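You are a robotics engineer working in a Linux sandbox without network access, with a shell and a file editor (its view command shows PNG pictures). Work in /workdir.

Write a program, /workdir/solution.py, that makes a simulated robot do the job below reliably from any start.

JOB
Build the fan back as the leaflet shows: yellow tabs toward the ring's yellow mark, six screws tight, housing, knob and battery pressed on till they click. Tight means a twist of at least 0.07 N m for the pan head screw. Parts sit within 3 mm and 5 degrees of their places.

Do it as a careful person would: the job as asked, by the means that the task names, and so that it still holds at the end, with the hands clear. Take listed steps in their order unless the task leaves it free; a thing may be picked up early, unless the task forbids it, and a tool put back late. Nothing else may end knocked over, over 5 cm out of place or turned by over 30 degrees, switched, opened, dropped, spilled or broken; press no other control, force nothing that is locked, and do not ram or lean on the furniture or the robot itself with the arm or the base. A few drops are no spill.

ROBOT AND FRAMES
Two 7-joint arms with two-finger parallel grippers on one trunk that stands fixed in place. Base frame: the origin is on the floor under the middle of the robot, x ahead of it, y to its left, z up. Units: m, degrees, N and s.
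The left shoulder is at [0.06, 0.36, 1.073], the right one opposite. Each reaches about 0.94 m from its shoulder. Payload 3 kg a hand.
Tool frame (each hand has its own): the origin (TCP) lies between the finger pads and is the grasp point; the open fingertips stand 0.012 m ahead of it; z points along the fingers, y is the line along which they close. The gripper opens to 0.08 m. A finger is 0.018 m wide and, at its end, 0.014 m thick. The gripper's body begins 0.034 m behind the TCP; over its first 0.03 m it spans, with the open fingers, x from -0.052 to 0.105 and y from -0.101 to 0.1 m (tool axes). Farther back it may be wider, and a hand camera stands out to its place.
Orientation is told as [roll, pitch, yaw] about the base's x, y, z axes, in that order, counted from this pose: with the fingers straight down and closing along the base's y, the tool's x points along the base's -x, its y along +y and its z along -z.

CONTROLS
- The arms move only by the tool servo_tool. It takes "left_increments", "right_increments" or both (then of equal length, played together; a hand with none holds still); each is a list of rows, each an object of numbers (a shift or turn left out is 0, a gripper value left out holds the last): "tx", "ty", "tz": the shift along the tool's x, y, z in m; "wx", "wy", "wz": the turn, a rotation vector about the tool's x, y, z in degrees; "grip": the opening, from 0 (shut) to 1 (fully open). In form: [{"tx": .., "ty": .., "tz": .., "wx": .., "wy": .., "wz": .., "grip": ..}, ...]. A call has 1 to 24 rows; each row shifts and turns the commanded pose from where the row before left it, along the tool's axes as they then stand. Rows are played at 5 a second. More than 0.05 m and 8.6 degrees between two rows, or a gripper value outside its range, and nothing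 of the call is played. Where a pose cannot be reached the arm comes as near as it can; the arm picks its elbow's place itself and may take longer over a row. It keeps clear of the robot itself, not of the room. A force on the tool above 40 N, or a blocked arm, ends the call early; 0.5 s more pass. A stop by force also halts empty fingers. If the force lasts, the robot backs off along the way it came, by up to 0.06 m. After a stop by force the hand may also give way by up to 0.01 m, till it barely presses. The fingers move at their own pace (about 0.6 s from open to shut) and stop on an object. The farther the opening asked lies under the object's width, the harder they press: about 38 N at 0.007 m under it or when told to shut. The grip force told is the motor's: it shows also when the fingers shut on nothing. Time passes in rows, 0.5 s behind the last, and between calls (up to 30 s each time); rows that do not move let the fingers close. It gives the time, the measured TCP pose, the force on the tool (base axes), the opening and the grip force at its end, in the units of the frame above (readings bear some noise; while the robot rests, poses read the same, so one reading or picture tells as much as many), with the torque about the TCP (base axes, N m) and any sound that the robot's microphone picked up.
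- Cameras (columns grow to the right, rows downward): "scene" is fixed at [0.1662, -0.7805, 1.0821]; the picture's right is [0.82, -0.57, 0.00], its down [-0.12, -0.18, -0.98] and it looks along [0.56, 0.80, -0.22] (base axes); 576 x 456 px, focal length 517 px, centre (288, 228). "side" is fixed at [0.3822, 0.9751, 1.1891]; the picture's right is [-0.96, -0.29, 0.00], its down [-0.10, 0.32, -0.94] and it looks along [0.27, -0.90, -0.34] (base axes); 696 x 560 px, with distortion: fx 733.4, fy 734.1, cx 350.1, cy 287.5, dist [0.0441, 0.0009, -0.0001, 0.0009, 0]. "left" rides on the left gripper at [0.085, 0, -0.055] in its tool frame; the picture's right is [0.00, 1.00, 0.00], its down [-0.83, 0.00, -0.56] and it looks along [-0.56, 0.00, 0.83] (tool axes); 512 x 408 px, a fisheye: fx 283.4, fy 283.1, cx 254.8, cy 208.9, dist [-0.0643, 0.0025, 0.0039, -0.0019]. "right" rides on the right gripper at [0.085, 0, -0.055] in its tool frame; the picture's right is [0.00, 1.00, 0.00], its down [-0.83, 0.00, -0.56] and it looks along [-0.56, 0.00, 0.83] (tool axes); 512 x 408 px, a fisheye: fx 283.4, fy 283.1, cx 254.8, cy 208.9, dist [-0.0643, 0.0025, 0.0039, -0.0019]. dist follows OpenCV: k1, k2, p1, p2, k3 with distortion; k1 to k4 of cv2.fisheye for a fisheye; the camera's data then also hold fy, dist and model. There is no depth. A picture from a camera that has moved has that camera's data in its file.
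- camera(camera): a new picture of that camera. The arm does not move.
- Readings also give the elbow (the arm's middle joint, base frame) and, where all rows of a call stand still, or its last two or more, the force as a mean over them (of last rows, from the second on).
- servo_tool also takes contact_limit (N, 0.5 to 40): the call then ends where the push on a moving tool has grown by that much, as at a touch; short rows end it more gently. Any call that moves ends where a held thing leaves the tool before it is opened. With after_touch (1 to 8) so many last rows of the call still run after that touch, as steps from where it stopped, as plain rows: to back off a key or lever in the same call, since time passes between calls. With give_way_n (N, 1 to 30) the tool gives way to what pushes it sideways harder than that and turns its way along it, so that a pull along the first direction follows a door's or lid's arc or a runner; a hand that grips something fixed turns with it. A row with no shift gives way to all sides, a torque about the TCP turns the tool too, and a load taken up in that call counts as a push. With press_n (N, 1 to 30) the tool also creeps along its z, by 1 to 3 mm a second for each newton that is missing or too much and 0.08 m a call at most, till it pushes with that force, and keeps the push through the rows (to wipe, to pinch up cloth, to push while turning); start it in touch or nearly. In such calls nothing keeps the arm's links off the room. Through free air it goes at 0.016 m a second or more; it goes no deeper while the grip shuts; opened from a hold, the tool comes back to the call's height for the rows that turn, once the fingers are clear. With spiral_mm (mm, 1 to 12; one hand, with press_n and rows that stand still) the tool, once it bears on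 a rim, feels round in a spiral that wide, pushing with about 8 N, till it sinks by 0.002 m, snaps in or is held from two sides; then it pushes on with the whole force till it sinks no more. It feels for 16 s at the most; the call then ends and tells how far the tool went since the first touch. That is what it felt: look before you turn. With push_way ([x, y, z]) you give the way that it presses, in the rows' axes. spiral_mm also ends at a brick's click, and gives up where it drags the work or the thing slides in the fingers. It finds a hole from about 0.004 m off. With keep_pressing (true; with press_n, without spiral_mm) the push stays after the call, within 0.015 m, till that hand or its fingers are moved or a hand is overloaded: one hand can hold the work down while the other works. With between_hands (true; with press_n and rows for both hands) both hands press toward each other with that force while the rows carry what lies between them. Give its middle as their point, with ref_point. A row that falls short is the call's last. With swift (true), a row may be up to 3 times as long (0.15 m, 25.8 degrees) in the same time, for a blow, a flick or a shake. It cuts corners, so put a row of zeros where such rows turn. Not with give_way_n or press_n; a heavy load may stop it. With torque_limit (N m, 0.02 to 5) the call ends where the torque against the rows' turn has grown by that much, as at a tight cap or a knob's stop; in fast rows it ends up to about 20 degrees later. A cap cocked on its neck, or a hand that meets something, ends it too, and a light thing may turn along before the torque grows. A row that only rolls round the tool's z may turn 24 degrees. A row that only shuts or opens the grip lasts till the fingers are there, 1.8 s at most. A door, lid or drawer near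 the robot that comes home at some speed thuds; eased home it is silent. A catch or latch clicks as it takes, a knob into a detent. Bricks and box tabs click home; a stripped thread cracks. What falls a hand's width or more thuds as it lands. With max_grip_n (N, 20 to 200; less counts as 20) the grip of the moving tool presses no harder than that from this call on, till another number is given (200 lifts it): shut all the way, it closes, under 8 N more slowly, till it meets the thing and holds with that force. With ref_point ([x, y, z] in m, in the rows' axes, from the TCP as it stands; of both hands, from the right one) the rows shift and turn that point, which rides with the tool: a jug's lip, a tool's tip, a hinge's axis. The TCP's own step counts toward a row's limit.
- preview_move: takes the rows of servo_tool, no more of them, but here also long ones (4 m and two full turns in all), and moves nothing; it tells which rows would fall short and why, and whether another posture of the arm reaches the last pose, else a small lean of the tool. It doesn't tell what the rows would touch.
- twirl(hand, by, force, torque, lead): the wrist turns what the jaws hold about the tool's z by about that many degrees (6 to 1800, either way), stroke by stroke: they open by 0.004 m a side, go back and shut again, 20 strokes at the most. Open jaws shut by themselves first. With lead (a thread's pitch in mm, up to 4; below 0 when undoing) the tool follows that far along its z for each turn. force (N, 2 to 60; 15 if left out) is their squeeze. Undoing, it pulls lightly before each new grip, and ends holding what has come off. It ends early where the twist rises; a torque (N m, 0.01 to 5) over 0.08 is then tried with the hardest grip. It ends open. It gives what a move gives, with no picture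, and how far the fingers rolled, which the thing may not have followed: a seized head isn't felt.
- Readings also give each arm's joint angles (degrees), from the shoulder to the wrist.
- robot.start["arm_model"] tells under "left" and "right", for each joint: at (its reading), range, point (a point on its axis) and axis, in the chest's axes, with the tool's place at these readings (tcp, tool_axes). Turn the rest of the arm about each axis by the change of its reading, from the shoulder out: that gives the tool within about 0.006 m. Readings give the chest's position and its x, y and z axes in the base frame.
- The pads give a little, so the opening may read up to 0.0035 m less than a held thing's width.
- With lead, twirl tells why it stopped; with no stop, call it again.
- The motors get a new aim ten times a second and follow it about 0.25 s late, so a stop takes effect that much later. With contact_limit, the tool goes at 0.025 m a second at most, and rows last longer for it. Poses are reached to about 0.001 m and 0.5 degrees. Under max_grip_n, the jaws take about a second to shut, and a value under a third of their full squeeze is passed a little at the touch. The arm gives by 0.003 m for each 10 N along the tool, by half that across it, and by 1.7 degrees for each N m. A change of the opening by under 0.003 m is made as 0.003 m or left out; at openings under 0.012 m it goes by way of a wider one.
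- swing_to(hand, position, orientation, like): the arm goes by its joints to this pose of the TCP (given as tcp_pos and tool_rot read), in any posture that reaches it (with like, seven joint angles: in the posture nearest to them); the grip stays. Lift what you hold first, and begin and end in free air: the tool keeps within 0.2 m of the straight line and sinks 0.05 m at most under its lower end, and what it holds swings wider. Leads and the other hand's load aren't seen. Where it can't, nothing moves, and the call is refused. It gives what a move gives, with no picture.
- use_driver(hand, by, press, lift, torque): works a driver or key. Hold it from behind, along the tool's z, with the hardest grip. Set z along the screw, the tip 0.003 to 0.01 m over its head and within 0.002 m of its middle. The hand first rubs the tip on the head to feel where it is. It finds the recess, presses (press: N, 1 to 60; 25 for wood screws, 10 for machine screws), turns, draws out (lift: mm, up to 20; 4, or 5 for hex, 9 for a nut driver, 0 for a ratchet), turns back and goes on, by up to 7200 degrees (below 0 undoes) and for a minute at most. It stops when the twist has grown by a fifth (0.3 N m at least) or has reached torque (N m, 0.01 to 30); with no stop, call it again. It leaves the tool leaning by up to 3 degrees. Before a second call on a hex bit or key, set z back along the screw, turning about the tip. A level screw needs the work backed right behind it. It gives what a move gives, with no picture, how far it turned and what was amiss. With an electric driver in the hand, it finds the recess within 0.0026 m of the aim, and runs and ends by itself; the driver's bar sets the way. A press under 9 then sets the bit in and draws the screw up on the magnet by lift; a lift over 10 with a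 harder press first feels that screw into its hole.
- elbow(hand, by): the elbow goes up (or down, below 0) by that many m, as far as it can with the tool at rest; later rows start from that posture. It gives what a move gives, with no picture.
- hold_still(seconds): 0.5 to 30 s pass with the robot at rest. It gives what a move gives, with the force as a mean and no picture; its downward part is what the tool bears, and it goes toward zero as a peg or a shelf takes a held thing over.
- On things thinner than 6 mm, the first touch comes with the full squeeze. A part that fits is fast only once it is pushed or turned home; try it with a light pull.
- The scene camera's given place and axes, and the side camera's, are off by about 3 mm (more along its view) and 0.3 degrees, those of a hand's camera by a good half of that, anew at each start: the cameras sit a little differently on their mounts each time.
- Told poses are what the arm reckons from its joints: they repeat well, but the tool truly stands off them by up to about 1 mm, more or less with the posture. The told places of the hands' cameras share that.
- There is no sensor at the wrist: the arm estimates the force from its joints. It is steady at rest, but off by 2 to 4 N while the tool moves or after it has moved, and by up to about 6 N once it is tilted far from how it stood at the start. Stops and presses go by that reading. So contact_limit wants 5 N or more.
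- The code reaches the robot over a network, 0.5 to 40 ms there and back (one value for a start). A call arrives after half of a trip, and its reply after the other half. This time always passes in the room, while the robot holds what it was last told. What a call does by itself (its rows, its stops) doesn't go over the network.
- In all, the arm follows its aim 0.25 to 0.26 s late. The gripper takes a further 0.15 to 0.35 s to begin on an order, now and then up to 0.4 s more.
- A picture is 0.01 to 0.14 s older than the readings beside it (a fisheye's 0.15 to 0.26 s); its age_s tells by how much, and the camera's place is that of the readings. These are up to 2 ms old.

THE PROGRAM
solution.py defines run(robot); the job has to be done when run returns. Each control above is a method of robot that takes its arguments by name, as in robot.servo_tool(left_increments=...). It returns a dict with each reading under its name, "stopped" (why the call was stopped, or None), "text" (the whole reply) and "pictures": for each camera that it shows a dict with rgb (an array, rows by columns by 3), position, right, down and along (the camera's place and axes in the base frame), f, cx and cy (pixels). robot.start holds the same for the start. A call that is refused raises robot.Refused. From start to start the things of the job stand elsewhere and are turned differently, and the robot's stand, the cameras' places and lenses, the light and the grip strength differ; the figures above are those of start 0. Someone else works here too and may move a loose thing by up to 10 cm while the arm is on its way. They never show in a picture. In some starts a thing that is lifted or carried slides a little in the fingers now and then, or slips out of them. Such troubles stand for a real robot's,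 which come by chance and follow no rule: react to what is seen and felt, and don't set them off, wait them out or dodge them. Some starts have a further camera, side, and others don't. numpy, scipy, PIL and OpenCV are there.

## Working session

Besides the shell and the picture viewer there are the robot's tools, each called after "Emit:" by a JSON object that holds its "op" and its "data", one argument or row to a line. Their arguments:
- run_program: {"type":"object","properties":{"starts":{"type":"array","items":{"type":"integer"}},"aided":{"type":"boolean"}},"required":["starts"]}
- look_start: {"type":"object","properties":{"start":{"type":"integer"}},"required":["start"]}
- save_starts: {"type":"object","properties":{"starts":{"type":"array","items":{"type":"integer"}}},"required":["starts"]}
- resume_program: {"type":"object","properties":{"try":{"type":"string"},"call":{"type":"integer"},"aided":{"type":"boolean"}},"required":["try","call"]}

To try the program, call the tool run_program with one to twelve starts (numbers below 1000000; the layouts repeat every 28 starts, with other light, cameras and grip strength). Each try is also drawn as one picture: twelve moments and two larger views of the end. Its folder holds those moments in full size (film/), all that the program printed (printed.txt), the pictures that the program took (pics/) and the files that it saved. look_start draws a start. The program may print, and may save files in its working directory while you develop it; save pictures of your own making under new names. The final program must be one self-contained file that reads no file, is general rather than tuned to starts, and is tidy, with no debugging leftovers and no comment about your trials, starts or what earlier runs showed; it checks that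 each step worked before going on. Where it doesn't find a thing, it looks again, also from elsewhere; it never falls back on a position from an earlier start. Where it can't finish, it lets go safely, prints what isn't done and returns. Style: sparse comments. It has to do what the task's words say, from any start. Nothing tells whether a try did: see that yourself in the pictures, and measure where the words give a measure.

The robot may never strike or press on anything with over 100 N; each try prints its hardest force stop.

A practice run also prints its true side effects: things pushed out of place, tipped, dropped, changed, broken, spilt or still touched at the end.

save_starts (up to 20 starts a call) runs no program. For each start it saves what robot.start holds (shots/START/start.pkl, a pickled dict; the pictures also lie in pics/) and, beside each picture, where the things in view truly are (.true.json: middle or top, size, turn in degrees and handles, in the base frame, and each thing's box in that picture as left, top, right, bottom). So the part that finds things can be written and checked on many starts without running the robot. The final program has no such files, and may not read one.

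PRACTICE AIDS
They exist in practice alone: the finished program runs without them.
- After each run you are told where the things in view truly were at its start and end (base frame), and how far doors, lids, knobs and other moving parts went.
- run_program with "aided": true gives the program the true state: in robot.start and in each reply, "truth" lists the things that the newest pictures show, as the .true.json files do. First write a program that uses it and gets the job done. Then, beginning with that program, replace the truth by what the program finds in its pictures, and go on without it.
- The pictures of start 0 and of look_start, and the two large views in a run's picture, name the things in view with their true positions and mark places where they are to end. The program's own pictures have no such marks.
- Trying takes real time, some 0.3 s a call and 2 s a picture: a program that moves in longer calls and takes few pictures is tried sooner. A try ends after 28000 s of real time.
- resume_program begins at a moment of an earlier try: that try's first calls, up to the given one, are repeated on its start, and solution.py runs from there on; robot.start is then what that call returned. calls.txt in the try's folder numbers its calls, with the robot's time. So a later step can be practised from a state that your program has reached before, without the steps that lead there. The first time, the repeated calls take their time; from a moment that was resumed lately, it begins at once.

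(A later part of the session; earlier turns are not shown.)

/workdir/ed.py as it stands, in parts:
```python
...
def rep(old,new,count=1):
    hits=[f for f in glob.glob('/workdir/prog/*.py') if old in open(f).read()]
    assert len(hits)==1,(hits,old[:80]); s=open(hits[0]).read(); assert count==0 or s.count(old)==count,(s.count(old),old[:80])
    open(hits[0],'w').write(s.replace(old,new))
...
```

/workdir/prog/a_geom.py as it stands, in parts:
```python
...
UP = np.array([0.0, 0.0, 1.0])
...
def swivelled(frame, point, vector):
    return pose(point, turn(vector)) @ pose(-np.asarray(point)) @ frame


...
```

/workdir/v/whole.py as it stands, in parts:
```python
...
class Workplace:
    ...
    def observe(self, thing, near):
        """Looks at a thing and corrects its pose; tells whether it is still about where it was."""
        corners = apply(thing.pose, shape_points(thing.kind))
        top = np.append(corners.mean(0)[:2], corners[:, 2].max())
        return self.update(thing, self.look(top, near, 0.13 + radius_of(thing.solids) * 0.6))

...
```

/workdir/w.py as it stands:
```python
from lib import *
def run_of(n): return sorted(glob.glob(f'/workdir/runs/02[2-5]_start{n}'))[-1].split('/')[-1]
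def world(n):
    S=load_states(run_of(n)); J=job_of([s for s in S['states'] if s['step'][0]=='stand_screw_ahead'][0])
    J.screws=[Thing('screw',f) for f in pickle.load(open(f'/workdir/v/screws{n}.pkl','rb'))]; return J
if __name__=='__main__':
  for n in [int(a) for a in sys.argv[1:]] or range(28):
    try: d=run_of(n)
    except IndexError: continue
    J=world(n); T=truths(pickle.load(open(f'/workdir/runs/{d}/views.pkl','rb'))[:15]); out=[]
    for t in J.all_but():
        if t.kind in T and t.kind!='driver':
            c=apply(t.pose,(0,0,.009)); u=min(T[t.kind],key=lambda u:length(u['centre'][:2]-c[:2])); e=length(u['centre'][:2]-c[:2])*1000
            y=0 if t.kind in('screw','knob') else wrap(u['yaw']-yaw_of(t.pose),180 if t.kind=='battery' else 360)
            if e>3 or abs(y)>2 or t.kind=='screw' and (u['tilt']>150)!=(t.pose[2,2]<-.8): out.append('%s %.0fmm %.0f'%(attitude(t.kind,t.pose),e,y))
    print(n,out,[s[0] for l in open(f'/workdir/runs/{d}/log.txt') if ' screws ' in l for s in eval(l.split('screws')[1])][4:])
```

```bash
cd /workdir && cat prog/f_job.py
```

```text
# What each part is mounted on, and its pose in that.
SEATS = {
    'guard': ('ring', pose((0, 0, 0.023))), 'handle': ('guard', pose((-0.08, 0, 0.07))),
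    'housing': ('guard', pose((0.014, 0, 0.0585))), 'knob': ('housing', pose((-0.036, 0, 0.024))),
    'battery': ('housing', pose((0.021, 0, 0.024))),
}
# The mouths of the screw holes in the guard's frame.
RING_HOLES = [(x, y, 0.0065) for x, y in product((0.0919, -0.0919), repeat=2)]
HANDLE_HOLES = [(-0.07, y, 0.0723) for y in (-0.045, 0.045)]
STANDING_DEPTH, TIGHT_DEPTH = 0.008, 0.012
# The turns of the fan at which the ring's lugs clear the jig's clamps.
FAN_YAWS = (0, 180, 135, -135, 45, -45)


class Job(Workplace):
    def __init__(self, robot):
        super().__init__(robot)
        self.tight, self.mounted, self.just_seen, self.in_doubt = set(), set(), None, True

    def build(self):
        for _ in BLOCK_HOLES:
            self.attempt(self.stand_screw_ahead)
        self.attempt(self.clear_jig)
        self.attempt(self.mount, 'guard')
        self.fasten(RING_HOLES)
        self.attempt(self.present, HANDLE_HOLES)
        self.attempt(self.mount, 'handle')
        self.fasten(HANDLE_HOLES)
        self.attempt(self.turn_fan, 0)
        for name in ('housing', 'knob', 'battery'):
            self.attempt(self.mount, name)

    def left_to_do(self):
        names = [name for name in SEATS if name not in self.mounted]
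        return names + [f'{6 - len(self.tight)} of the screws'] * (len(self.tight) < 6)

    def attempt(self, step, *arguments):
        """Does a step. After a setback it gets the hand free and looks at everything anew before it tries again."""
        for number in range(8):
            try:
                if self.in_doubt:
                    self.recover()
                    self.take_stock(0.03 * (number > 1))
                    self.in_doubt = False
                note('step', step.__name__, arguments)
                return step(*arguments)
            except Setback as setback:
                print(f'{step.__name__}: {setback}')
                self.in_doubt = True
        raise GiveUp(f'{step.__name__} keeps failing')

    def recover(self):
        """Gets the hand clear and empty."""
        hand, load = self.hand, self.load()
        if load is not None and hand.width < hand.grasp.widths[0]:
            load.put(load.pose)
            load = None
        if load is None:
            hand.grip(hand.width + 0.01)
        with suppress(Setback):
            hand.lift(0.03)
        if load is not None:
            self.put_away(load)

    def take_stock(self, scatter=0.0):
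        """Looks at everything anew. A screw that vanished over a hole is taken to be in it till the driver tells."""
        self.survey(scatter)
        guard, screw = self['guard'], self.handled
        if self.tight and guard.carrier is None:
            self.turn_fan(self.nearest_yaw())
        for hole in set(RING_HOLES + HANDLE_HOLES) - set(self.seated) if len(self.screws) == 5 else ():
            if screw and screw.kind == 'screw' and length((screw.place - apply(guard.pose, hole))[:2]) < 0.025:
                self.screws.append(screw)
                screw.put(guard.pose @ pose(hole - UP * STANDING_DEPTH), guard)

    def withdraw(self):
        """Parks the hands. What cannot be put away is set down on the spot."""
        with suppress(Setback):
            self.recover()
        with suppress(Setback):
            if self.load() is not None:
                self.hand.probe(BENCH + 0.015, 0.005, 9)
                self.let_go(self.load(), self.load().pose)
        for hand in self.hands.values():
            with suppress(Setback):
                self.park(hand)

    # Taking and leaving things

    def next_move(self, candidates, goals):
        """A thing to move, a plan for it, and whether that plan takes one of the candidates to a goal."""
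        ranked = sorted(((thing, self.direct(thing, goals)) for thing in candidates),
                        key=lambda pair: min(pair[1].cost, 9) + apart(pair[0].pose, goals[0]))
        for thing, direct in ranked:
            if direct.cost > 5 and thing.carrier is None and thing.kind != 'driver':
                other, detour = self.shifting(thing, goals)
                if detour.cost + 2.5 < direct.cost:
                    return other, detour, False
            if direct.hand:
                return thing, direct, True
        raise NoGrasp(f'no grasp suits the {candidates[0].kind}')

    def shifting(self, thing, goals, later=()):
        """The thing, or first one that is in its way, and a plan to lay that down elsewhere."""
        room = Thing('room', pose((*thing.place[:2], BENCH)), [lathe([(0, 120), (20, 120)])])
        for other in self.blockers(thing):
            detour = self.detour(other, later=[room, Thing('guard', self.fan_pose(0))])
            if detour.hand:
                return other, detour
        return thing, self.detour(thing, goals, later)

    def fetch(self, candidates, goals):
        """Takes one of the candidates in a grasp that suits a goal, shifting things on the mat first if need be."""
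        for _ in range(12):
            thing, plan, straight = self.next_move(candidates, goals)
            note('plan', thing, plan, straight)
            if self.pick_up(thing, plan):
                if straight:
                    return thing
                self.set_down(thing, plan.goal)
        raise Setback(f'the {candidates[0].kind} never came to lie well')

    def clear_jig(self):
        """Moves away what would be hard to take with the guard on the ring."""
        guard = Thing('guard', self.fan_pose(0))
        for thing in self.loose_parts()[1:] + self.loose_screws():
            for _ in range(8):
                later = self.takings(thing, [*self.all_but(thing), guard])[0].cost
                if later < 2.5 or later <= self.takings(thing, self.all_but(thing))[0].cost + 1.5:
                    break
                other, plan = self.shifting(thing, None, [guard])
                note('plan', other, plan, False)
                if plan.hand is None:
                    break
                if self.pick_up(other, plan):
                    self.set_down(other, plan.goal)

    def pick_up(self, thing, plan):
        """False if the last look shows that the plan no longer holds."""
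        hand, grasp = plan.hand, plan.grasp
        self.use(hand)
        self.handled = thing
        planned, on_floor = thing.pose @ grasp.before, thing in self.loose_screws()
        if thing.kind == 'driver':
            self.update(self['stand'], self.look(apply(thing.pose, (0, 0, 0.22)), planned, 0.06))
            thing.put(levelled(self['stand'].pose @ DRIVER_SEAT, thing.place[2]))
        elif self.just_seen != (thing, self.link.reply['clock']):
            self.confirm(self['guard'] if thing.carrier is self['guard'] else thing, planned)
            self.just_seen = thing, self.link.reply['clock']
        tool = thing.pose @ grasp.before
        if apart(tool, planned) > 0.012 or angle_between(tool, planned) > 20 or np.isinf(
                Relief(self.all_but(thing)).rate(hand, tool[None], grasp.opening)[0]):
            return False
        hand.grip(grasp.opening)
        self.descend(shifted(tool, UP * 0.002 * on_floor))
        if on_floor:
            hand.probe(tool[2, 3] - 0.0025, 0.001, 5)
            hand.follow(at_height(hand.aim, hand.pose[2, 3] + 0.0002))
        hand.grip(0)
        note('gripped', thing, grasp)
        if not grasp.widths[0] < hand.width < grasp.widths[1]:
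            hand.misses.append(tool)
            if thing.kind == 'screw':
                thing.put(thing.pose)
            raise Setback(f'the grasp on the {thing.kind} failed')
        carrier, thing.carrier = thing.carrier, hand
        thing.local, hand.grasp = inverse(grasp.after), grasp
        self.lift_off(thing, 0.075 if thing.kind == 'driver' else 0.02, carrier)
        if thing.attitude == 'handle':
            self.sight_load(hand.picture())
        return True

    def lift_off(self, thing, by, carrier=None):
        hand, height = self.hand, self.hand.aim[2, 3]
        if hand.probe(height + by, 0.005, 20):
            hand.probe(height, 0.005, 35)
            self.let_go(thing, thing.pose, carrier)
            raise Setback(f'the {thing.kind} is stuck')
        self.check_hold()

    def confirm(self, thing, near):
        carrier = thing.carrier
        if not self.observe(thing, near) or thing.carrier is not carrier:
            if thing.carrier is self['block']:
                self.screws.remove(thing)
            raise Setback(f'the {thing.kind} is not where it should be')

    def check_hold(self):
        if self.hand.width < self.hand.grasp.widths[0]:
            raise Setback(f'the {self.load().kind} slipped out')

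    def placing_costs(self, thing, goals):
        return Relief(self.all_but(thing)).rate(self.hand, goals @ inverse(thing.local), release_of(self.hand.grasp))

    def choose(self, thing, goals):
        """The index of the goal that suits the grasp on the thing best."""
        costs = self.placing_costs(thing, goals)
        if np.isinf(costs.min()):
            raise Setback(f'the {thing.kind} cannot be taken to its place')
        return np.argmin(costs + angle_between(goals, thing.pose) / 400)

    def bring(self, thing, goal, gap):
        size = radius_of(thing.solids) / 2
        self.descend(shifted(goal @ inverse(thing.local), UP * gap), apply(thing.local, [(size, 0, 0), (-size, 0, 0)]))
        self.check_hold()
        note('brought', thing, goal)

    def sink(self, thing, goal, beyond=0.002):
        """Lowers a held thing till it touches; tells how far it stays above the goal."""
        pace = {'screw': 0.0012, 'driver': 0.003}.get(thing.kind, 0.002)
        self.hand.probe((goal @ inverse(thing.local))[2, 3] - beyond, pace)
        note('sunk', thing, goal)
        return (thing.pose - goal)[2, 3]

    def dabs(self, thing, goal, play, lift, tries):
        """Lowers a held thing at spots round the goal, the likeliest first; yields how far it stays above it."""
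        spots = plane_points(goal[:3, 3], (7 * play, 7 * play), play / 3, 0)[..., :2].reshape(-1, 2)
        odds = np.exp(-length(spots - goal[:2, 3]) / play)
        self.bring(thing, goal, lift)
        for _ in range(tries):
            height = self.sink(thing, goal, 0.0045)
            odds *= 1 - 0.97 * np.exp(-(length(spots - thing.place[:2]) / (1.3 * play)) ** 4)
            yield height
            above = shifted(self.hand.aim, UP * max(lift - (thing.pose - goal)[2, 3], 0.002))
            self.hand.follow(above, shifted(above, np.append(spots[odds.argmax()] - thing.place[:2], 0)), pace=0.015)
        raise Setback(f'the {thing.kind} does not go into its place')

    def feel_in(self, thing, goal, force, spiral):
        """Pushes a held thing down, feeling round for the way in; tells how far it stays above the goal."""
        self.hand.press(force, spiral_mm=spiral)
        note('felt', thing, goal)
        return (thing.pose - goal)[2, 3]

    def let_go(self, thing, frame, carrier=None):
        self.check_hold()
        self.hand.grip(release_of(self.hand.grasp))
        thing.put(frame, carrier)
        self.hand.lift(0.045 if thing.kind == 'driver' else 0.025, 0.012)

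    def set_down(self, thing, goal):
        self.bring(thing, goal, 0.008)
        if all(self.sink(thing, goal, -0.0008 if thing.kind == 'screw' else 0.006) > 0.012 for _ in range(2)):
            raise Setback(f'the {thing.kind} does not reach the mat')
        self.let_go(thing, goal)
        if thing.kind in PARTS and goal[2, 2] < 0.9999 and not self.examine(thing, apply(goal, middle_of(thing.kind))):
            raise Setback(f'the {thing.kind} is not where it was laid')

    def put_away(self, thing):
        if thing.kind == 'driver':
            return self.return_driver()
        if self['ring'].rides_on(thing):
            return self.lower_fan(self.nearest_yaw())
        hand, relief, tool = self.hand, Relief(self.all_but(thing)), inverse(thing.local)
        if thing.kind == 'screw' or tool[2, 2] > -0.68:
            tool = pinch((0, 0, 0), 0, 20)
            tool = shifted(tool, -UP * apply(tool @ thing.local, shape_points(thing.kind))[:, 2].min(initial=0))
        for places in self.free_places(thing, relief):
            tools = np.array([levelled(place, BENCH) @ tool for place in places])
            costs = relief.rate(hand, tools, release_of(hand.grasp))
            if costs.min() < 4:
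                self.travel(shifted(tools[costs.argmin()], UP * 0.06))
                if hand.probe(tools[0, 2, 3] - 0.004, 0.003, 7) and hand.aim[2, 3] > tools[0, 2, 3] + 0.014:
                    hand.probe(tools[0, 2, 3] - 0.004, 0.003, 9)
                return self.let_go(thing, places[costs.argmin()])
        raise Setback(f'there is no room for the {thing.kind}')

    # Screws

    def stand_screw(self):
        """Stands a loose screw in the block, where it can be taken by its head."""
        block = self['block']
        holes = [hole for hole in np.array(BLOCK_HOLES) / 1000
                 if all(length((screw.local[:3, 3] - hole)[:2]) > 0.01 for screw in self.ready_screws())]
        seats = np.vstack([any_yaw(pose(hole - UP * 0.0035), 20) for hole in holes])
        screw = self.fetch(self.loose_screws(), block.pose @ seats)
        seat = seats[self.choose(screw, block.pose @ seats)]
        self.update(block, self.look(apply(block.pose, seat[:3, 3]), block.pose @ seat @ inverse(screw.local), 0.13))
        self.insert(screw, block, seat, 0.0035)
        self.confirm(screw, self.hand.aim)

    def stand_screw_ahead(self):
        with suppress(NoGrasp):
            if self.loose_screws():
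                self.stand_screw()

    def rake(self, screw):
        """Draws a screw out of a place where the hand cannot take it, with the tip of the driver."""
        driver = self['driver']
        others = [*self.all_but(screw, driver), Thing('driver', driver.pose)]
        for _ in range(12):
            start, way = self.way_out(screw, Relief(others))
            goals = any_yaw(pose(start))
            if driver.carrier is None:
                self.fetch([driver], goals)
            hand, goal = self.hand, goals[self.choose(driver, goals)]
            self.bring(driver, goal, 0.012)
            self.sink(driver, goal, 0.004)
            hand.lift(0.001)
            if hand.slide(shifted(hand.aim, way * 0.035), 0.002, 6):
                hand.aim = hand.pose
            hand.lift(0.03)
            screw.put(shifted(screw.pose, way * 0.014))
            if not self.observe(screw, hand.aim) or self.takings(screw, others)[0].cost < 4:
                break
        self.return_driver()
        self.take_stock()

    def way_out(self, screw, relief):
        """Where to set the driver's tip behind a screw, and the way to the nearest spot that is easy to reach."""
        neck = apply(screw.pose, (0, 0, 0.011)) * (1, 1, 0) + UP * (top_of(self.support_of(screw)) + 0.001)
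        ways, distances = any_yaw(np.eye(4))[:, :3, 0], np.arange(-0.01, 0.15, 0.005)
        paths = neck + ways[:, None] * distances[:, None]
        free = np.cumprod(relief.gaps(paths[:, :, None])[1] > 0, 1)[:, 6::4]
        tools = np.array([pinch((0, 0, 0), yaw, pitch) for yaw in range(0, 360, 45) for pitch in (0, 30)])
        tools = np.array([shifted(tools, spot) for spot in paths[:, 6::4].reshape(-1, 3)]).reshape(-1, 4, 4)
        costs = np.min([relief.rate(hand, tools, 0.025) for hand in self.hands.values()], 0)
        costs = costs.reshape(*free.shape, -1).min(2)
        way = ways[np.argmin((np.minimum(costs, 9) + distances[6::4] * 30 + 20 * (1 - free)).min(1))]
        return neck - way * 0.01, way

    def insert(self, screw, base, seat, depth):
        goal, rim, slack = base.pose @ seat, depth, 0.001 + depth / 7
        for height in self.dabs(screw, goal, 0.0007, depth + 0.0025, 45):
            rim = max(rim, min(height, depth + 0.002))
            if slack < height < rim - 0.0012:
                self.feel_in(screw, goal, 5, 1.5)
                height = self.sink(screw, goal, 0.0045)
            if height < -0.004 and base.kind == 'guard':
                raise Setback('the screw went down beside its hole')
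            if height < slack:
                return self.let_go(screw, shifted(goal, UP * (depth - STANDING_DEPTH)), base)

    def hole_seats(self, hole):
        return any_yaw(pose(hole - UP * 0.007))

    def seat_screw(self, hole, via):
        """Puts a screw into the hole. If it is far from the block, the hands pass it on in the hole `via`."""
        guard, seats = self['guard'], self.hole_seats(hole)
        if hole in self.seated:
            return
        self.stand_screw_ahead()
        if via and via not in self.seated:
            self.seat_screw(via, None)
        elif not via and not self.ready_screws():
            if not self.loose_screws():
                raise Setback('a screw is not to be seen')
            self.rake(self.loose_screws()[0])
            self.stand_screw()
        if via and self.direct(self.seated[via], guard.pose @ seats).hand is None:
            return
        screw = self.fetch([self.seated[via]] if via else self.ready_screws(), guard.pose @ seats)
        seat = seats[self.choose(screw, guard.pose @ seats)]
        self.sight_hole(hole, self.look(apply(guard.pose, hole), guard.pose @ seat @ inverse(screw.local), 0.16))
        self.insert(screw, guard, seat, 0.007)

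    def ready_screws(self):
        return [screw for screw in self.screws if screw.carrier is self['block']]

    @property
    def seated(self):
        return {hole: screw for hole in RING_HOLES + HANDLE_HOLES for screw in self.screws
                if screw.carrier is self['guard'] and length(screw.local[:2, 3] - hole[:2]) < 0.01}

    def driver_goals(self, guard_pose, hole):
        return any_yaw(pose(apply(guard_pose, hole) + UP * 0.005))

    def within_reach(self, holes, guard_pose):
        """The holes that can be served with the guard in that pose: the cost, and the hole to pass the screw on in."""
        guard, driver = self['guard'], self['driver']
        actual, guard.local = guard.local, inverse(guard.carrier.pose) @ guard_pose
        relief, guard.local = Relief(self.all_but(driver, *self.screws)), actual
        sources = np.array([self['block'].pose @ pose((0, 0, 0.012)),
                            *(guard_pose @ pose(hole - UP * STANDING_DEPTH) for hole in holes)])
        seating = np.array([[plan.cost for plan in self.plan(sources, guard_pose @ self.hole_seats(hole),
                                                             GRASPS['standing screw'], relief)] for hole in holes])
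        seating[:, 1:] += seating[:, 0] + 1.5
        driving = [self.plan(driver.pose[None], self.driver_goals(guard_pose, hole), GRASPS['driver'], relief)[0].cost
                   for hole in holes]
        note('reach', yaw_of(guard_pose), seating.min(1), driving)
        return {hole: (costs.min() + cost, [None, *holes][costs.argmin()])
                for hole, costs, cost in zip(holes, seating, driving) if costs.min() < 10 and cost < 6}

    def fasten(self, holes):
        for _ in range(8):
            holes = [hole for hole in holes if hole not in self.tight]
            if not holes:
                return
            near = self.attempt(self.present, holes)
            for hole in sorted(near, key=lambda hole: near[hole] is None):
                self.attempt(self.seat_screw, hole, near[hole])
            for hole in near:
                self.attempt(self.tighten, hole)
            self.attempt(self.return_driver)
        raise GiveUp('a screw does not stay in its hole')

    def tighten(self, hole):
        driver, guard = self['driver'], self['guard']
        if hole not in self.seated:
            return
        if driver.carrier is not None and self.placing_costs(driver, self.driver_goals(guard.pose, hole)).min() > 4:
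            self.return_driver()
        if driver.carrier is None:
            self.fetch([driver], self.driver_goals(guard.pose, hole))
        hand, choice = self.hand, self.choose(driver, self.driver_goals(guard.pose, hole))
        self.bring(driver, self.driver_goals(guard.pose, hole)[choice], 0.016)
        view = hand.picture()
        self.sight_load(view)
        self.sight_hole(hole, view)
        head = self.find_recess(self.seated[hole], self.driver_goals(guard.pose, hole)[choice])
        clicked = any('click' in hand.press(14, 8)['text'] for _ in range(5) if driver.place[2] > head - 0.0088)
        note('driven', driver, self.driver_goals(guard.pose, hole)[choice])
        home = driver.place[2] < apply(guard.pose, hole)[2] + 0.005 or driver.place[2] < head - 0.006
        askew = (apply(guard.pose, hole) - driver.place) * (1, 1, 0)
        if clicked and length(askew) > 0.003:
            driver.put(shifted(driver.pose, askew * 0.8), hand)
        self.draw_out()
        if not (clicked and home):
            raise Setback('the screw is not tight')
        self.seated[hole].local = pose(hole - UP * TIGHT_DEPTH)
        self.tight.add(hole)
        self['ring'].put(guard.pose @ inverse(SEATS['guard'][1]), guard)

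    def sight_hole(self, hole, view):
        """Corrects the fan's pose from the view, most closely at that hole."""
        guard, handle = self['guard'], self['handle']
        seen = self.update(guard, view)
        solids = guard.solids + [solid.moved(handle.local) for solid in handle.solids if handle.carrier is guard]
        others = [thing for thing in self.all_but(handle) if thing is not guard]
        frame, score = fit(solids, guard.pose, [view], sliding(0.0025), others, hole, 0.03)
        note('update', guard, view, frame, score, others)
        if score > 0.55:
            guard.put(frame, guard.carrier)
        elif not seen:
            raise Setback('a screw hole is not to be seen')

    def find_recess(self, screw, goal):
        """Dabs at a screw's head until the bit sinks into the recess; tells the height of the head."""
        hand, driver = self.hand, self['driver']
        places = plane_points(goal[:3, 3], (0.012, 0.012), 0.0005, 0)[..., :2].reshape(-1, 2)
        hand.follow(shifted(goal @ inverse(driver.local), UP * 0.012))
        target, dabs = goal[:2, 3] + 0.003 * hand.aim[:2, 1], []
        tip = driver.place
        for _ in range(24):
            hand.follow(shifted(hand.aim, np.append(target - tip[:2], 0)))
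            touched = hand.probe((goal @ inverse(driver.local))[2, 3] - 0.0035, 0.0015, 5)
            tip = driver.place
            note('dab', np.round((tip - goal[:3, 3]) * 1000, 1), touched)
            dabs.append((tip[:2], tip[2] if touched else 0))
            head, odds = max(BENCH, *(height for _, height in dabs)), np.exp(-length(places - goal[:2, 3]) / 0.0012)
            if head < goal[2, 3] - 0.002:
                if len(dabs) == 6:
                    self.screws.remove(screw)
                    raise Setback('there is no screw in the hole')
                head = goal[2, 3] + 0.0047
            elif 0.0011 < head - dabs[-1][1] < 0.0043:
                return head
            for place, height in dabs:
                nearest, farthest = [(1.3, 5.6), (0, 1.3), (5, 99)][np.digitize(head - height, (0.0011, 0.0043))]
                odds[np.abs(length(places - place) * 2000 - nearest - farthest) > farthest - nearest] *= 0.03
            target = places[ndimage.gaussian_filter(odds.reshape(49, 49), 1.5).argmax()]
            hand.lift(max(head, goal[2, 3] + 0.005) + 0.004 - tip[2])
        raise Setback('the bit did not find the recess')

    def draw_out(self):
        """Turns the bit back to the middle of its play before lifting it, or else it would take the fan along."""
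        hand, tip, down = self.hand, self['driver'].place, self.hand.pose[2, 3]
        for _ in range(4):
            hand.lift(0.006)
            hand.follow(swivelled(hand.aim, tip, UP * 10))
            before = hand.picture()
            hand.follow(*(shifted(swivelled(hand.aim, tip, UP * (step % 2 * 2)), UP * 0.0025 * step)
                          for step in range(1, 9)))
            if not rose_with_bit(before, hand.picture()):
                return
            hand.probe(down - 0.002)
            hand.press(14)
        raise GiveUp('the bit sticks in a screw')

    def return_driver(self):
        driver, goal = self['driver'], self['stand'].pose @ DRIVER_SEAT
        if driver.carrier is not None:
            next(height for height in self.dabs(driver, goal, 0.002, 0.068, 24) if height < 0.022)
            self.let_go(driver, goal)

    # The fan and its parts

    def fan_pose(self, yaw):
        return self['jig'].pose @ flat((0, 0, 0.012), yaw) @ SEATS['guard'][1]

    def nearest_yaw(self):
        return min(FAN_YAWS, key=lambda yaw: angle_between(self.fan_pose(yaw), self['guard'].pose))

    def present(self, holes):
        """Turns the fan in its jig if that brings more of the holes within reach; tells which are."""
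        near = self.within_reach(holes, self['guard'].pose)
        if self.tight and sum(cost < 7 for cost, _ in near.values()) < len(holes):
            reached = {yaw: self.within_reach(holes, self.fan_pose(yaw)).values() for yaw in FAN_YAWS}
            self.turn_fan(max(FAN_YAWS, key=lambda yaw: sum(30 - cost for cost, _ in reached[yaw])))
            near = self.within_reach(holes, self['guard'].pose)
        if not near:
            raise GiveUp('a screw hole is out of reach')
        limit = 7 if len(near) == len(holes) and max(cost for cost, _ in near.values()) < 7 else 4
        easiest = sorted(near, key=lambda hole: near[hole][0])[:2]
        return {hole: via for hole, (cost, via) in near.items() if cost < limit or hole in easiest}

    def turn_fan(self, yaw):
        guard, goal = self['guard'], self.fan_pose(yaw)
        if angle_between(goal, guard.pose) > 20 or guard.carrier is None:
            choices = [grasp for grasp in GRASPS['guard'] if 'handle' not in self.mounted or grasp.before[0, 0] > 0.5]
            plan = self.plan(guard.pose[None], goal[None], choices, Relief(self.all_but(guard)))[0]
            note('plan', guard, plan, True)
            if plan.hand is None or not self.pick_up(guard, plan):
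                raise Setback('no grasp suits the fan')
            self.lower_fan(yaw)

    def lower_fan(self, yaw):
        guard, goal = self['guard'], self.fan_pose(yaw)
        self.nestle(guard, goal, 0.022)
        self.let_go(guard, goal, self['jig'])
        self.observe(guard, self.hand.aim)

    def nestle(self, thing, goal, lift):
        for height in self.dabs(thing, goal, 0.0022, lift, 12):
            if height > 0.0018:
                self.feel_in(thing, goal, 6, 3)
                height = self.sink(thing, goal)
            if height < 0.0018:
                return

    def mount(self, name):
        part, base, seat = self[name], self[SEATS[name][0]], SEATS[name][1]
        seats = any_yaw(seat) if name == 'knob' else seat[None]
        if name == 'guard':
            self.sight_ring()
        self.fetch([part], base.pose @ seats)
        seat = seats[self.choose(part, base.pose @ seats)]
        if name != 'guard':
            tool = base.pose @ seat @ inverse(part.local)
            self.update(base, self.look(tool[:3, 3], tool, 0.13))
        goal = base.pose @ seat
        if name in ('guard', 'handle'):
            self.nestle(part, goal, 0.012)
        else:
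            self.snap_on(part, goal)
        self.let_go(part, goal, self['jig'] if name == 'guard' else base)
        seen = self.observe(part, flat(self.hand.aim[:3, 3], tool_angles(self.hand.aim)[2]) @ pose(axes=FINGERS_DOWN))
        if name in ('guard', 'handle') and not (seen and apart(part.pose, goal) < 0.012):
            part.put(part.pose)
            raise Setback(f'the {name} is not in its place')
        if name != 'guard':
            part.local = seat
        self.mounted.add(name)

    def snap_on(self, part, goal):
        self.bring(part, goal, 0.019 if part.kind == 'housing' else 0.012)
        self.link.sounds = ''
        self.sink(part, goal, 0)
        for _ in range(4):
            if (part.pose - goal)[2, 3] > 0.004:
                self.feel_in(part, goal, 28, 4)
            else:
                self.hand.press(30, 10)
            self.hand.ease()
            note('felt', part, goal)
            if 'snap' in self.link.sounds:
                return
        raise Setback(f'the {part.kind} did not click')


def run(robot):
    job = Job(robot)
    try:
        job.build()
    except Exception as reason:
        note('error', traceback.format_exc()[-900:])
        print(f'Stopped: {reason}. Not done: {", ".join(job.left_to_do())}.')
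    job.withdraw()
```

```bash
cd /workdir && sed -n 72,125p prog/e_work.py
```

```text
        route = Relief(others, BENCH + 0.037).route(hand, goal, points)
        note('route', route, goal)
        try:
            hand.follow(route[0][0])
            for tool, joints in route[1:]:
                hand.swing(tool, joints)
            hand.follow(goal, pace=0.018)
        except Setback as setback:
            hand.misses += [goal] * ('left the tool' not in str(setback))
            raise

    def descend(self, tool, points=((0, 0, 0.012),)):
        """Brings the hand over the pose and then carefully down to it."""
        hand = self.hand
        if length((tool - hand.aim)[:2, 3]) < 0.006 and angle_between(tool, hand.aim) < 4:
            hand.follow(at_height(tool, hand.aim[2, 3]))
        else:
            self.travel(shifted(tool, UP * 0.05))
        for gap, pace, force in ((0.012, 0.005, 11), (0, 0.003, 9)):
            if hand.probe(tool[2, 3] + gap, pace, force):
                hand.misses.append(tool)
                raise Setback('the hand met something on its way down')
            hand.settle(points)

    # Looking

    def overlook(self, centre, side, x, y, yaw, pitch):
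        self.use(self.hands[side])
        tool = pose((centre[0] + x, centre[1] + y, BENCH + 0.37), tool_axes(yaw, pitch)) @ pose(-LENS[:3, 3])
        outward = (tool[:3, 3] - self.hand.chain.shoulder) * (1, 1, 0)
        tools = np.array([shifted(tool, outward * (0.55 / length(outward) - 1) * t) for t in np.linspace(0, 1, 20)])
        self.travel(tools[self.hand.chain.solve(tools, spare=8)[1].argmax()])
        self.hand.open_wide()
        return self.hand.picture()

    def tour(self, centre, stops, scatter=0.0):
        for stop in stops:
            with suppress(NoRoom):
                yield self.overlook(self.random.normal(centre, scatter), *stop)

    def look(self, point, near, height=0.14):
        """A picture of the point from that height, with the hand turned as in `near` if that gives a clear view."""
        hand, load = self.hand, self.load()
        axes = [near[:3, :3]]
        if load is None or load.kind == 'screw':
            axes += [tool_axes(yaw, pitch) for yaw in range(0, 360, 30) for pitch in (-30, -15, 0, 25)]
        tools = np.array([pose(near[:3, 3], turned) for turned in axes])
        eyes = apply(tools, LENS[:3, 3])
        tools[:, 2, 3] += np.maximum(point[2] + height - eyes[:, 2], 0.035 if load else 0.05)
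        extra = np.repeat((0, 0.05, 0.11, 0.18), len(tools))
        tools, relief = shifted(np.tile(tools, (4, 1, 1)), np.outer(extra, UP)), Relief(self.all_but(hand))
        sight = point + (apply(tools, LENS[:3, 3]) - point)[:, None] * np.linspace(0.06, 0.9, 30)[:, None]
        costs = np.minimum(relief.rate(hand, tools, hand.width if load else 0.08), 40) / 2
        costs += angle_between(tools, near) / 45 + 8 * (relief.gaps(sight)[1] < 0) + 50 * extra
```

```bash
cd /workdir && cat prog/z_dev.py && cat ed.py lg lgs build.py
```

```text
import pickle, base64, zlib, sys, traceback, time
DEV = {'job': None, 'log': open('log.txt', 'w'), 'views': [], 'states': [], 'events': [], 'calls': 0, 'truth': {}}
NAMES = {'control housing': 'housing', 'domed wire guard': 'guard', 'electric cross screwdriver': 'driver', 'pan head screw': 'screw', 'ribbed speed knob': 'knob', 'short carry handle': 'handle', 'small battery': 'battery', 'rim ring': 'ring'}
MID = {'housing': .0165, 'guard': .037, 'driver': .153, 'screw': .009, 'knob': .0085, 'handle': .023, 'battery': .022, 'ring': .016}
def mm(v): return (np.asarray(v) * 1000).round(1).tolist()
def log(*a):
    print('%d %.0f' % (DEV['calls'], DEV['job'].link.reply['clock']), *a, file=DEV['log'], flush=True)
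def err(thing, frame=None):
    frame = thing.pose if frame is None else frame; T = DEV['job'].link.reply.get('truth', [])
    if thing.kind == 'driver':
        return ['tiperr %s ax %s' % (mm(np.array(t['pivot']) - frame[:3, 3]), t['axis'][:2] + [t['now']]) for t in T if t['name'].endswith('shaft')]
    c = apply(frame, (0, 0, MID.get(thing.kind, 0))); T = [t for t in T if NAMES.get(t['name']) == thing.kind]
    if not T: return ''
    t = min(T, key=lambda t: length(t['centre'] - c))
    return 'err %s yaw %.1f tilt %s' % (mm(t['centre'] - c), 0 if thing.kind in ('screw', 'knob') else wrap(t.get('yaw', 0) - yaw_of(frame)), t.get('tilt'))
def state(J):
    ref = lambda c: None if c is None else c.side if isinstance(c, Hand) else c.kind
    return dict(things=[(t.kind, t.local, ref(t.carrier)) for t in J.all_but()], foreign=J.foreign, hand=J.hand.side,
                hands={k: (h.aim, h.lens_shift, tuple(h.grasp) if h.grasp else None) for k, h in J.hands.items()}, calls=DEV['calls'],
                sets={k: set(v) for k, v in vars(J).items() if isinstance(v, set)}, start={k: v for k, v in J.link.reply.items() if k != 'pictures'})
def restore(J, s):
    L = [Thing(k, NOWHERE if l[0, 3] == 9 else l, [] if k == 'backdrop' else None) for k, l, _ in s['things']]
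    J.things = {t.kind: t for t in L if t.kind != 'screw'}; J.screws = [t for t in L if t.kind == 'screw']
    for t, (_, _, c) in zip(L, s['things']): t.carrier = {**J.hands, **J.things}.get(c)
    J.floor = plane_points(J['jig'].place, (0.45, 0.7), 0.005, BENCH); J.foreign = s['foreign']
    J['backdrop'].solids = backdrop(J.floor, J.foreign, J['jig'].place[0] + 0.16)
    J.in_doubt = False; J.hand = J.hands[s['hand']]; vars(J).update({k: set(v) for k, v in s['sets'].items()})
    for k, (a, l, g) in s['hands'].items(): h = J.hands[k]; h.aim, h.lens_shift, h.grasp = a, l, g and Grasp(*g)
def note(what, *a):
    J = DEV['job']; h = J.hand
    if what == 'step':
        log('STEP', *a); DEV['states'].append({**state(J), 'step': a})
        if a[0] == STOP: raise KeyboardInterrupt
    elif what == 'plan': log(' plan', attitude(a[0].kind, a[0].pose), mm(a[0].place), a[1].hand and a[1].hand.side, '%.1f' % a[1].cost, 'direct' if a[2] else 'detour', a[1].hand and tool_angles(a[0].pose @ a[1].grasp.before).round())
    elif what == 'update':
        log('  see', a[0].kind, 'v%d' % a[1].number, '%.2f' % a[3], *([] if a[2] is None else [mm(a[2][:3, 3] - a[0].place), '%.1f' % wrap(yaw_of(a[2]) - yaw_of(a[0].pose)), err(a[0], a[2])]), DEV.pop('fit', ''))
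        DEV['events'].append(dict(what=what, index=(J.all_but() + [a[0]]).index(a[0]), view=a[1].number, frame=a[2], score=a[3], **state(J)))
    elif what == 'picture': DEV['events'].append(dict(what=a[0], view=a[1].number, **state(J))); log('  picture', a[0], a[1].number)
    elif what == 'gripped': log('  gripped w %.1f' % (h.width * 1000), 'z %.1f' % ((h.pose - a[0].pose @ a[1].before)[2, 3] * 1000), err(a[0], h.pose @ inverse(a[1].after)))
    elif what in ('brought', 'sunk', 'felt', 'driven'):
        log('  ' + what, mm(a[0].place - a[1][:3, 3]), 'F', h.reading('contact_force').round().tolist(), h.reading('wrist_torque').round(2).tolist() if what == 'driven' else '', 'w %.1f' % (h.width * 1000), err(a[0]), tool_angles(h.pose).round() if what == 'brought' else '')
    elif what == 'held':
        log('  held', a[0].kind, 'v%d %.2f' % (a[1].number, a[3]), 'moved', mm(a[4]), mm(a[2][:3, 3] - a[0].place), '%.1f' % angle_between(a[2], a[0].pose), err(a[0], a[2]))
        DEV['events'].append(dict(what=what, index=J.all_but().index(a[0]), view=a[1].number, frame=a[2], score=a[3], **state(J)))
    elif what == 'fallen': DEV.setdefault('fallen', []).append((round(float(a[4]), 2), attitude(a[0], a[1])[:3], round(float(a[2]), 2)))
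    elif what == 'examined': log('  examined', attitude(a[0].kind, a[1]), 'v%d' % (len(DEV['views']) - 3), mm(a[1][:3, 3]), 'tilt %.0f' % np.degrees(np.arccos(np.clip(a[1][2, 2], -1, 1))), err(a[0], a[1]), sorted(DEV.pop('fallen', []), reverse=True)[:3])
    elif what == 'swinging': DEV['swing'] = J.link.reply['clock'], np.abs(h.reading('joint angles') - a[0]).max()
    elif what == 'swung':
        t = J.link.reply['clock'] - DEV['swing'][0] - DEV['think']
        if t > 2.0 + DEV['swing'][1] / 40: log('  slow swing %.1f s for %.0f' % (t, DEV['swing'][1]))
        d = h.reading('joint angles') - a[1]
        if np.abs(d).max() > 6 or apart(h.pose, a[0]) > .003: log('  swung off', d.round(), mm(apart(h.pose, a[0])))
    elif what == 'route':
        if len(a[0]) > 2: log('  route via', len(a[0]) - 2)
    elif what == 'screws': log('  screws', [(round(float(s), 2), *([] if f is None else [attitude('screw', f)[0], *(apply(f, (0, 0, .009))[:2] * 1000).round().astype(int).tolist()])) for f, s in a[0]])
    elif what == 'screw fit': DEV['fit'] = [float(x) for x in a[0]]
    else: log(' ', what, *[np.round(x, 1).tolist() if what == 'reach' else x for x in a])
_call, _picture, _init, _run, _print = Link.call, Hand.picture, Job.__init__, run, print
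def call(self, name, **k):
    DEV['calls'] += 1; DEV['think'] = time.process_time() - DEV.get('cpu', 0); r = _call(self, name, **k); DEV['cpu'] = time.process_time()
    for t in r.get('truth', []): DEV['truth'][t['name']] = t
    x = [l for l in r['text'].split('\n') if 'heard' in l or 'reach' in l or 'stopped' in l and 'as much as was asked' not in l]
    if x: log('   !', ' / '.join(x).replace('; the commanded pose is now the measured one', '')[:170])
    return r
def picture(self):
    v = _picture(self); v.number = len(DEV['views'])
    DEV['views'].append(dict(pictures={self.side: self.link.reply['pictures'][self.side]}, opening=v.opening, shift=self.lens_shift, truth=self.link.reply.get('truth', [])))
    return v
def init(self, robot):
    s = RESUME and pickle.loads(zlib.decompress(base64.b64decode(RESUME)))
    if s: robot.start.update({**s['start'], **robot.start})
    _init(self, robot); DEV['job'] = self
    if s: restore(self, s); DEV['calls'] = s['calls']
def print(*a, **k):
    if not k:
        log('PRINT', *a); P = DEV.setdefault('prints', []); P.append(a)
        if P[-3:] == [a] * 3 and 'left the tool' not in str(a) or len(P) > 14: _print(*a); raise KeyboardInterrupt
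    _print(*a, **k)
_attempt = Job.attempt
def attempt(self, step, *a):
    n = step.__name__
    if RESUME and (n in ('stand_screw_ahead', 'clear_jig') and 'guard' in self.mounted or n == 'mount' and a[0] in self.mounted or n == 'present' and a[0] is HANDLE_HOLES and 'handle' in self.mounted): return
    return _attempt(self, step, *a)
Link.call, Hand.picture, Job.__init__, Job.attempt = call, picture, init, attempt
def run(robot):
    t = time.process_time()
    try: _run(robot)
    except KeyboardInterrupt: pass
    except Exception: print(traceback.format_exc()[-900:])
    log('END cpu %.0f' % (time.process_time() - t)); DEV['states'].append({**state(DEV['job']), 'step': ('end',)})
    pickle.dump({k: DEV[k] for k in ('states', 'events', 'truth')}, open('states.pkl', 'wb'))
    for v in DEV['views']:
        for p in v['pictures'].values(): p['rgb'] = cv2.imencode('.jpg', np.ascontiguousarray(p['rgb']), [1, 97, cv2.IMWRITE_JPEG_SAMPLING_FACTOR, cv2.IMWRITE_JPEG_SAMPLING_FACTOR_444])[1]
    pickle.dump(DEV['views'], open('views.pkl', 'wb'))
import glob
def rep(old,new,count=1):
    hits=[f for f in glob.glob('/workdir/prog/*.py') if old in open(f).read()]
    assert len(hits)==1,(hits,old[:80]); s=open(hits[0]).read(); assert count==0 or s.count(old)==count,(s.count(old),old[:80])
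    open(hits[0],'w').write(s.replace(old,new))
def fn(head,new):
    """replace the def/class that starts with `head` (incl. indent)"""
    hits=[f for f in glob.glob('/workdir/prog/[a-y]*.py') if '\n'+head in open(f).read()]
    assert len(hits)==1,(hits,head); L=open(hits[0]).read().split('\n')
    i=[k for k,l in enumerate(L) if l.startswith(head)]; assert len(i)==1,head; i=i[0]; ind=len(head)-len(head.lstrip()); j=i+1
    while j<len(L) and (not L[j].strip() or len(L[j])-len(L[j].lstrip())>ind): j+=1
    e=j
    while not L[e-1].strip(): e-=1
    L[i:(e if new else j)]=new.strip('\n').split('\n') if new else []
    open(hits[0],'w').write('\n'.join(L).rstrip('\n')+'\n')
#!/bin/bash
# lg RUN [fromcall [tocall]]
awk -v a=${2:-0} -v b=${3:-99999} '$1>=a && $1<=b' /workdir/runs/$1/log.txt | grep -v "  find \|  spots\|  screws \|it sank and bears" | sed -E "s/\(the readings are from after the stop\)//; s/; the commanded pose is now the measured one//; s/yaw -?0.0 //; s/tilt 0 ?//; s/\['tiperr//; s/'\]//; s/^([0-9]+) [0-9]+ +/\1 /; s/\.0?([], ])/\1/g; s/, / /g; s/ +/ /g; s/-0([] ])/0\1/g; s/\[ /[/g; s/([[ -])0\./\1./g" | cut -c1-170
#!/bin/bash
# one line per step
./lg "$@" | awk '{n=$1; $1=""; if ($2=="STEP") printf "\n%s%s", n, $0; else printf " |%s", $0}' | sed 's/ STEP//; s/  */ /g' | cut -c1-${W:-1100}; echo
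"""build.py final | dev [stop=STEP] [resume=RUNDIR:CALL]"""
import sys, glob, re, pickle, base64, zlib
src=''.join(open(f).read() for f in sorted(glob.glob('/workdir/prog/[a-y]_*.py')))
o=dict(a.split('=') for a in sys.argv[2:])
if sys.argv[1]=='final':
    src=''.join(l for l in src.splitlines(True) if not l.lstrip().startswith('note('))
else:
    res=None
    if 'resume' in o:
        d,c=o['resume'].split(':'); s=[s for s in pickle.load(open(glob.glob(f'/workdir/runs/{d}/states.pkl')[0],'rb'))['states'] if s['calls']==int(c)][0]
        res=base64.b64encode(zlib.compress(pickle.dumps(s))).decode()
    src+=f'\nSTOP={o.get("stop")!r}\nRESUME={res!r}\n'+open('/workdir/prog/z_dev.py').read()
if 'exp' in o: src+=open('/workdir/exp/'+o['exp']+'.py').read()
compile(src,'s','exec'); open('/workdir/solution.py','w').write(src); print(len(src.splitlines()),'lines')
```

```bash
cd /workdir && export OMP_NUM_THREADS=1 OPENBLAS_NUM_THREADS=1 && python3 - <<'E'
from ed import *
rep("""        carrier = thing.carrier
        if not self.observe(thing, near) or thing.carrier is not carrier:
""","""        carrier, sides = thing.carrier, (swivelled(near, thing.place, UP * turn) for turn in (0, 90, -90))
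        if not any(self.observe(thing, side) for side in sides) or thing.carrier is not carrier:
""")
E
(ulimit -v 3500000; timeout 500 python3 dry.py 20 0 24 2>&1 | tail -40)
```

```text
                    ~~~~^^^^^^^^^^^^^^^
  File "/workdir/dry.py", line 40, in dry
    try: J.build()
         ~~~~~~~^^
  File "/workdir/v/whole.py", line 1668, in build
    self.fasten(RING_HOLES)
    ~~~~~~~~~~~^^^^^^^^^^^^
  File "/workdir/v/whole.py", line 2035, in fasten
    self.attempt(self.tighten, hole)
    ~~~~~~~~~~~~^^^^^^^^^^^^^^^^^^^^
  File "/workdir/v/whole.py", line 1689, in attempt
    return step(*arguments)
  File "/workdir/v/whole.py", line 2050, in tighten
    self.sight_load(view)
    ~~~~~~~~~~~~~~~^^^^^^
  File "/workdir/v/whole.py", line 1432, in sight_load
    frame, score = fit(load.solids, load.pose, [view], motions, pivot=inverse(load.local)[:3, 3])
                   ~~~^^^^^^^^^^^^^^^^^^^^^^^^^^^^^^^^^^^^^^^^^^^^^^^^^^^^^^^^^^^^^^^^^^^^^^^^^^^
  File "/workdir/v/whole.py", line 519, in fit
    return align(outline, frame, views, motions, pivot)
  File "/workdir/v/whole.py", line 488, in align
    points, normals, tones = outline(view, frame)
                             ~~~~~~~^^^^^^^^^^^^^
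  File "/workdir/v/whole.py", line 517, in outline
    found = visible_outline(view, solids, trial, others, 3.0 if np.isinf(radius) else 1.0)
  File "/workdir/v/whole.py", line 442, in visible_outline
    eye = apply(inverse(frame), view.eye)
                                ^^^^^^^^
AttributeError: 'NoneType' object has no attribute 'eye'
"""

The above exception was the direct cause of the following exception:

Traceback (most recent call last):
  File "/workdir/dry.py", line 62, in <module>
    for r in Pool(2).imap_unordered(dry,ns): print(r,flush=True)
             ~~~~~~~~~~~~~~~~~~~~~~^^^^^^^^
AttributeError: 'NoneType' object has no attribute 'eye'
```

```bash
cd /workdir && python3 build.py dev && cp -r prog keep/prog_053
```

```text
2319 lines
```

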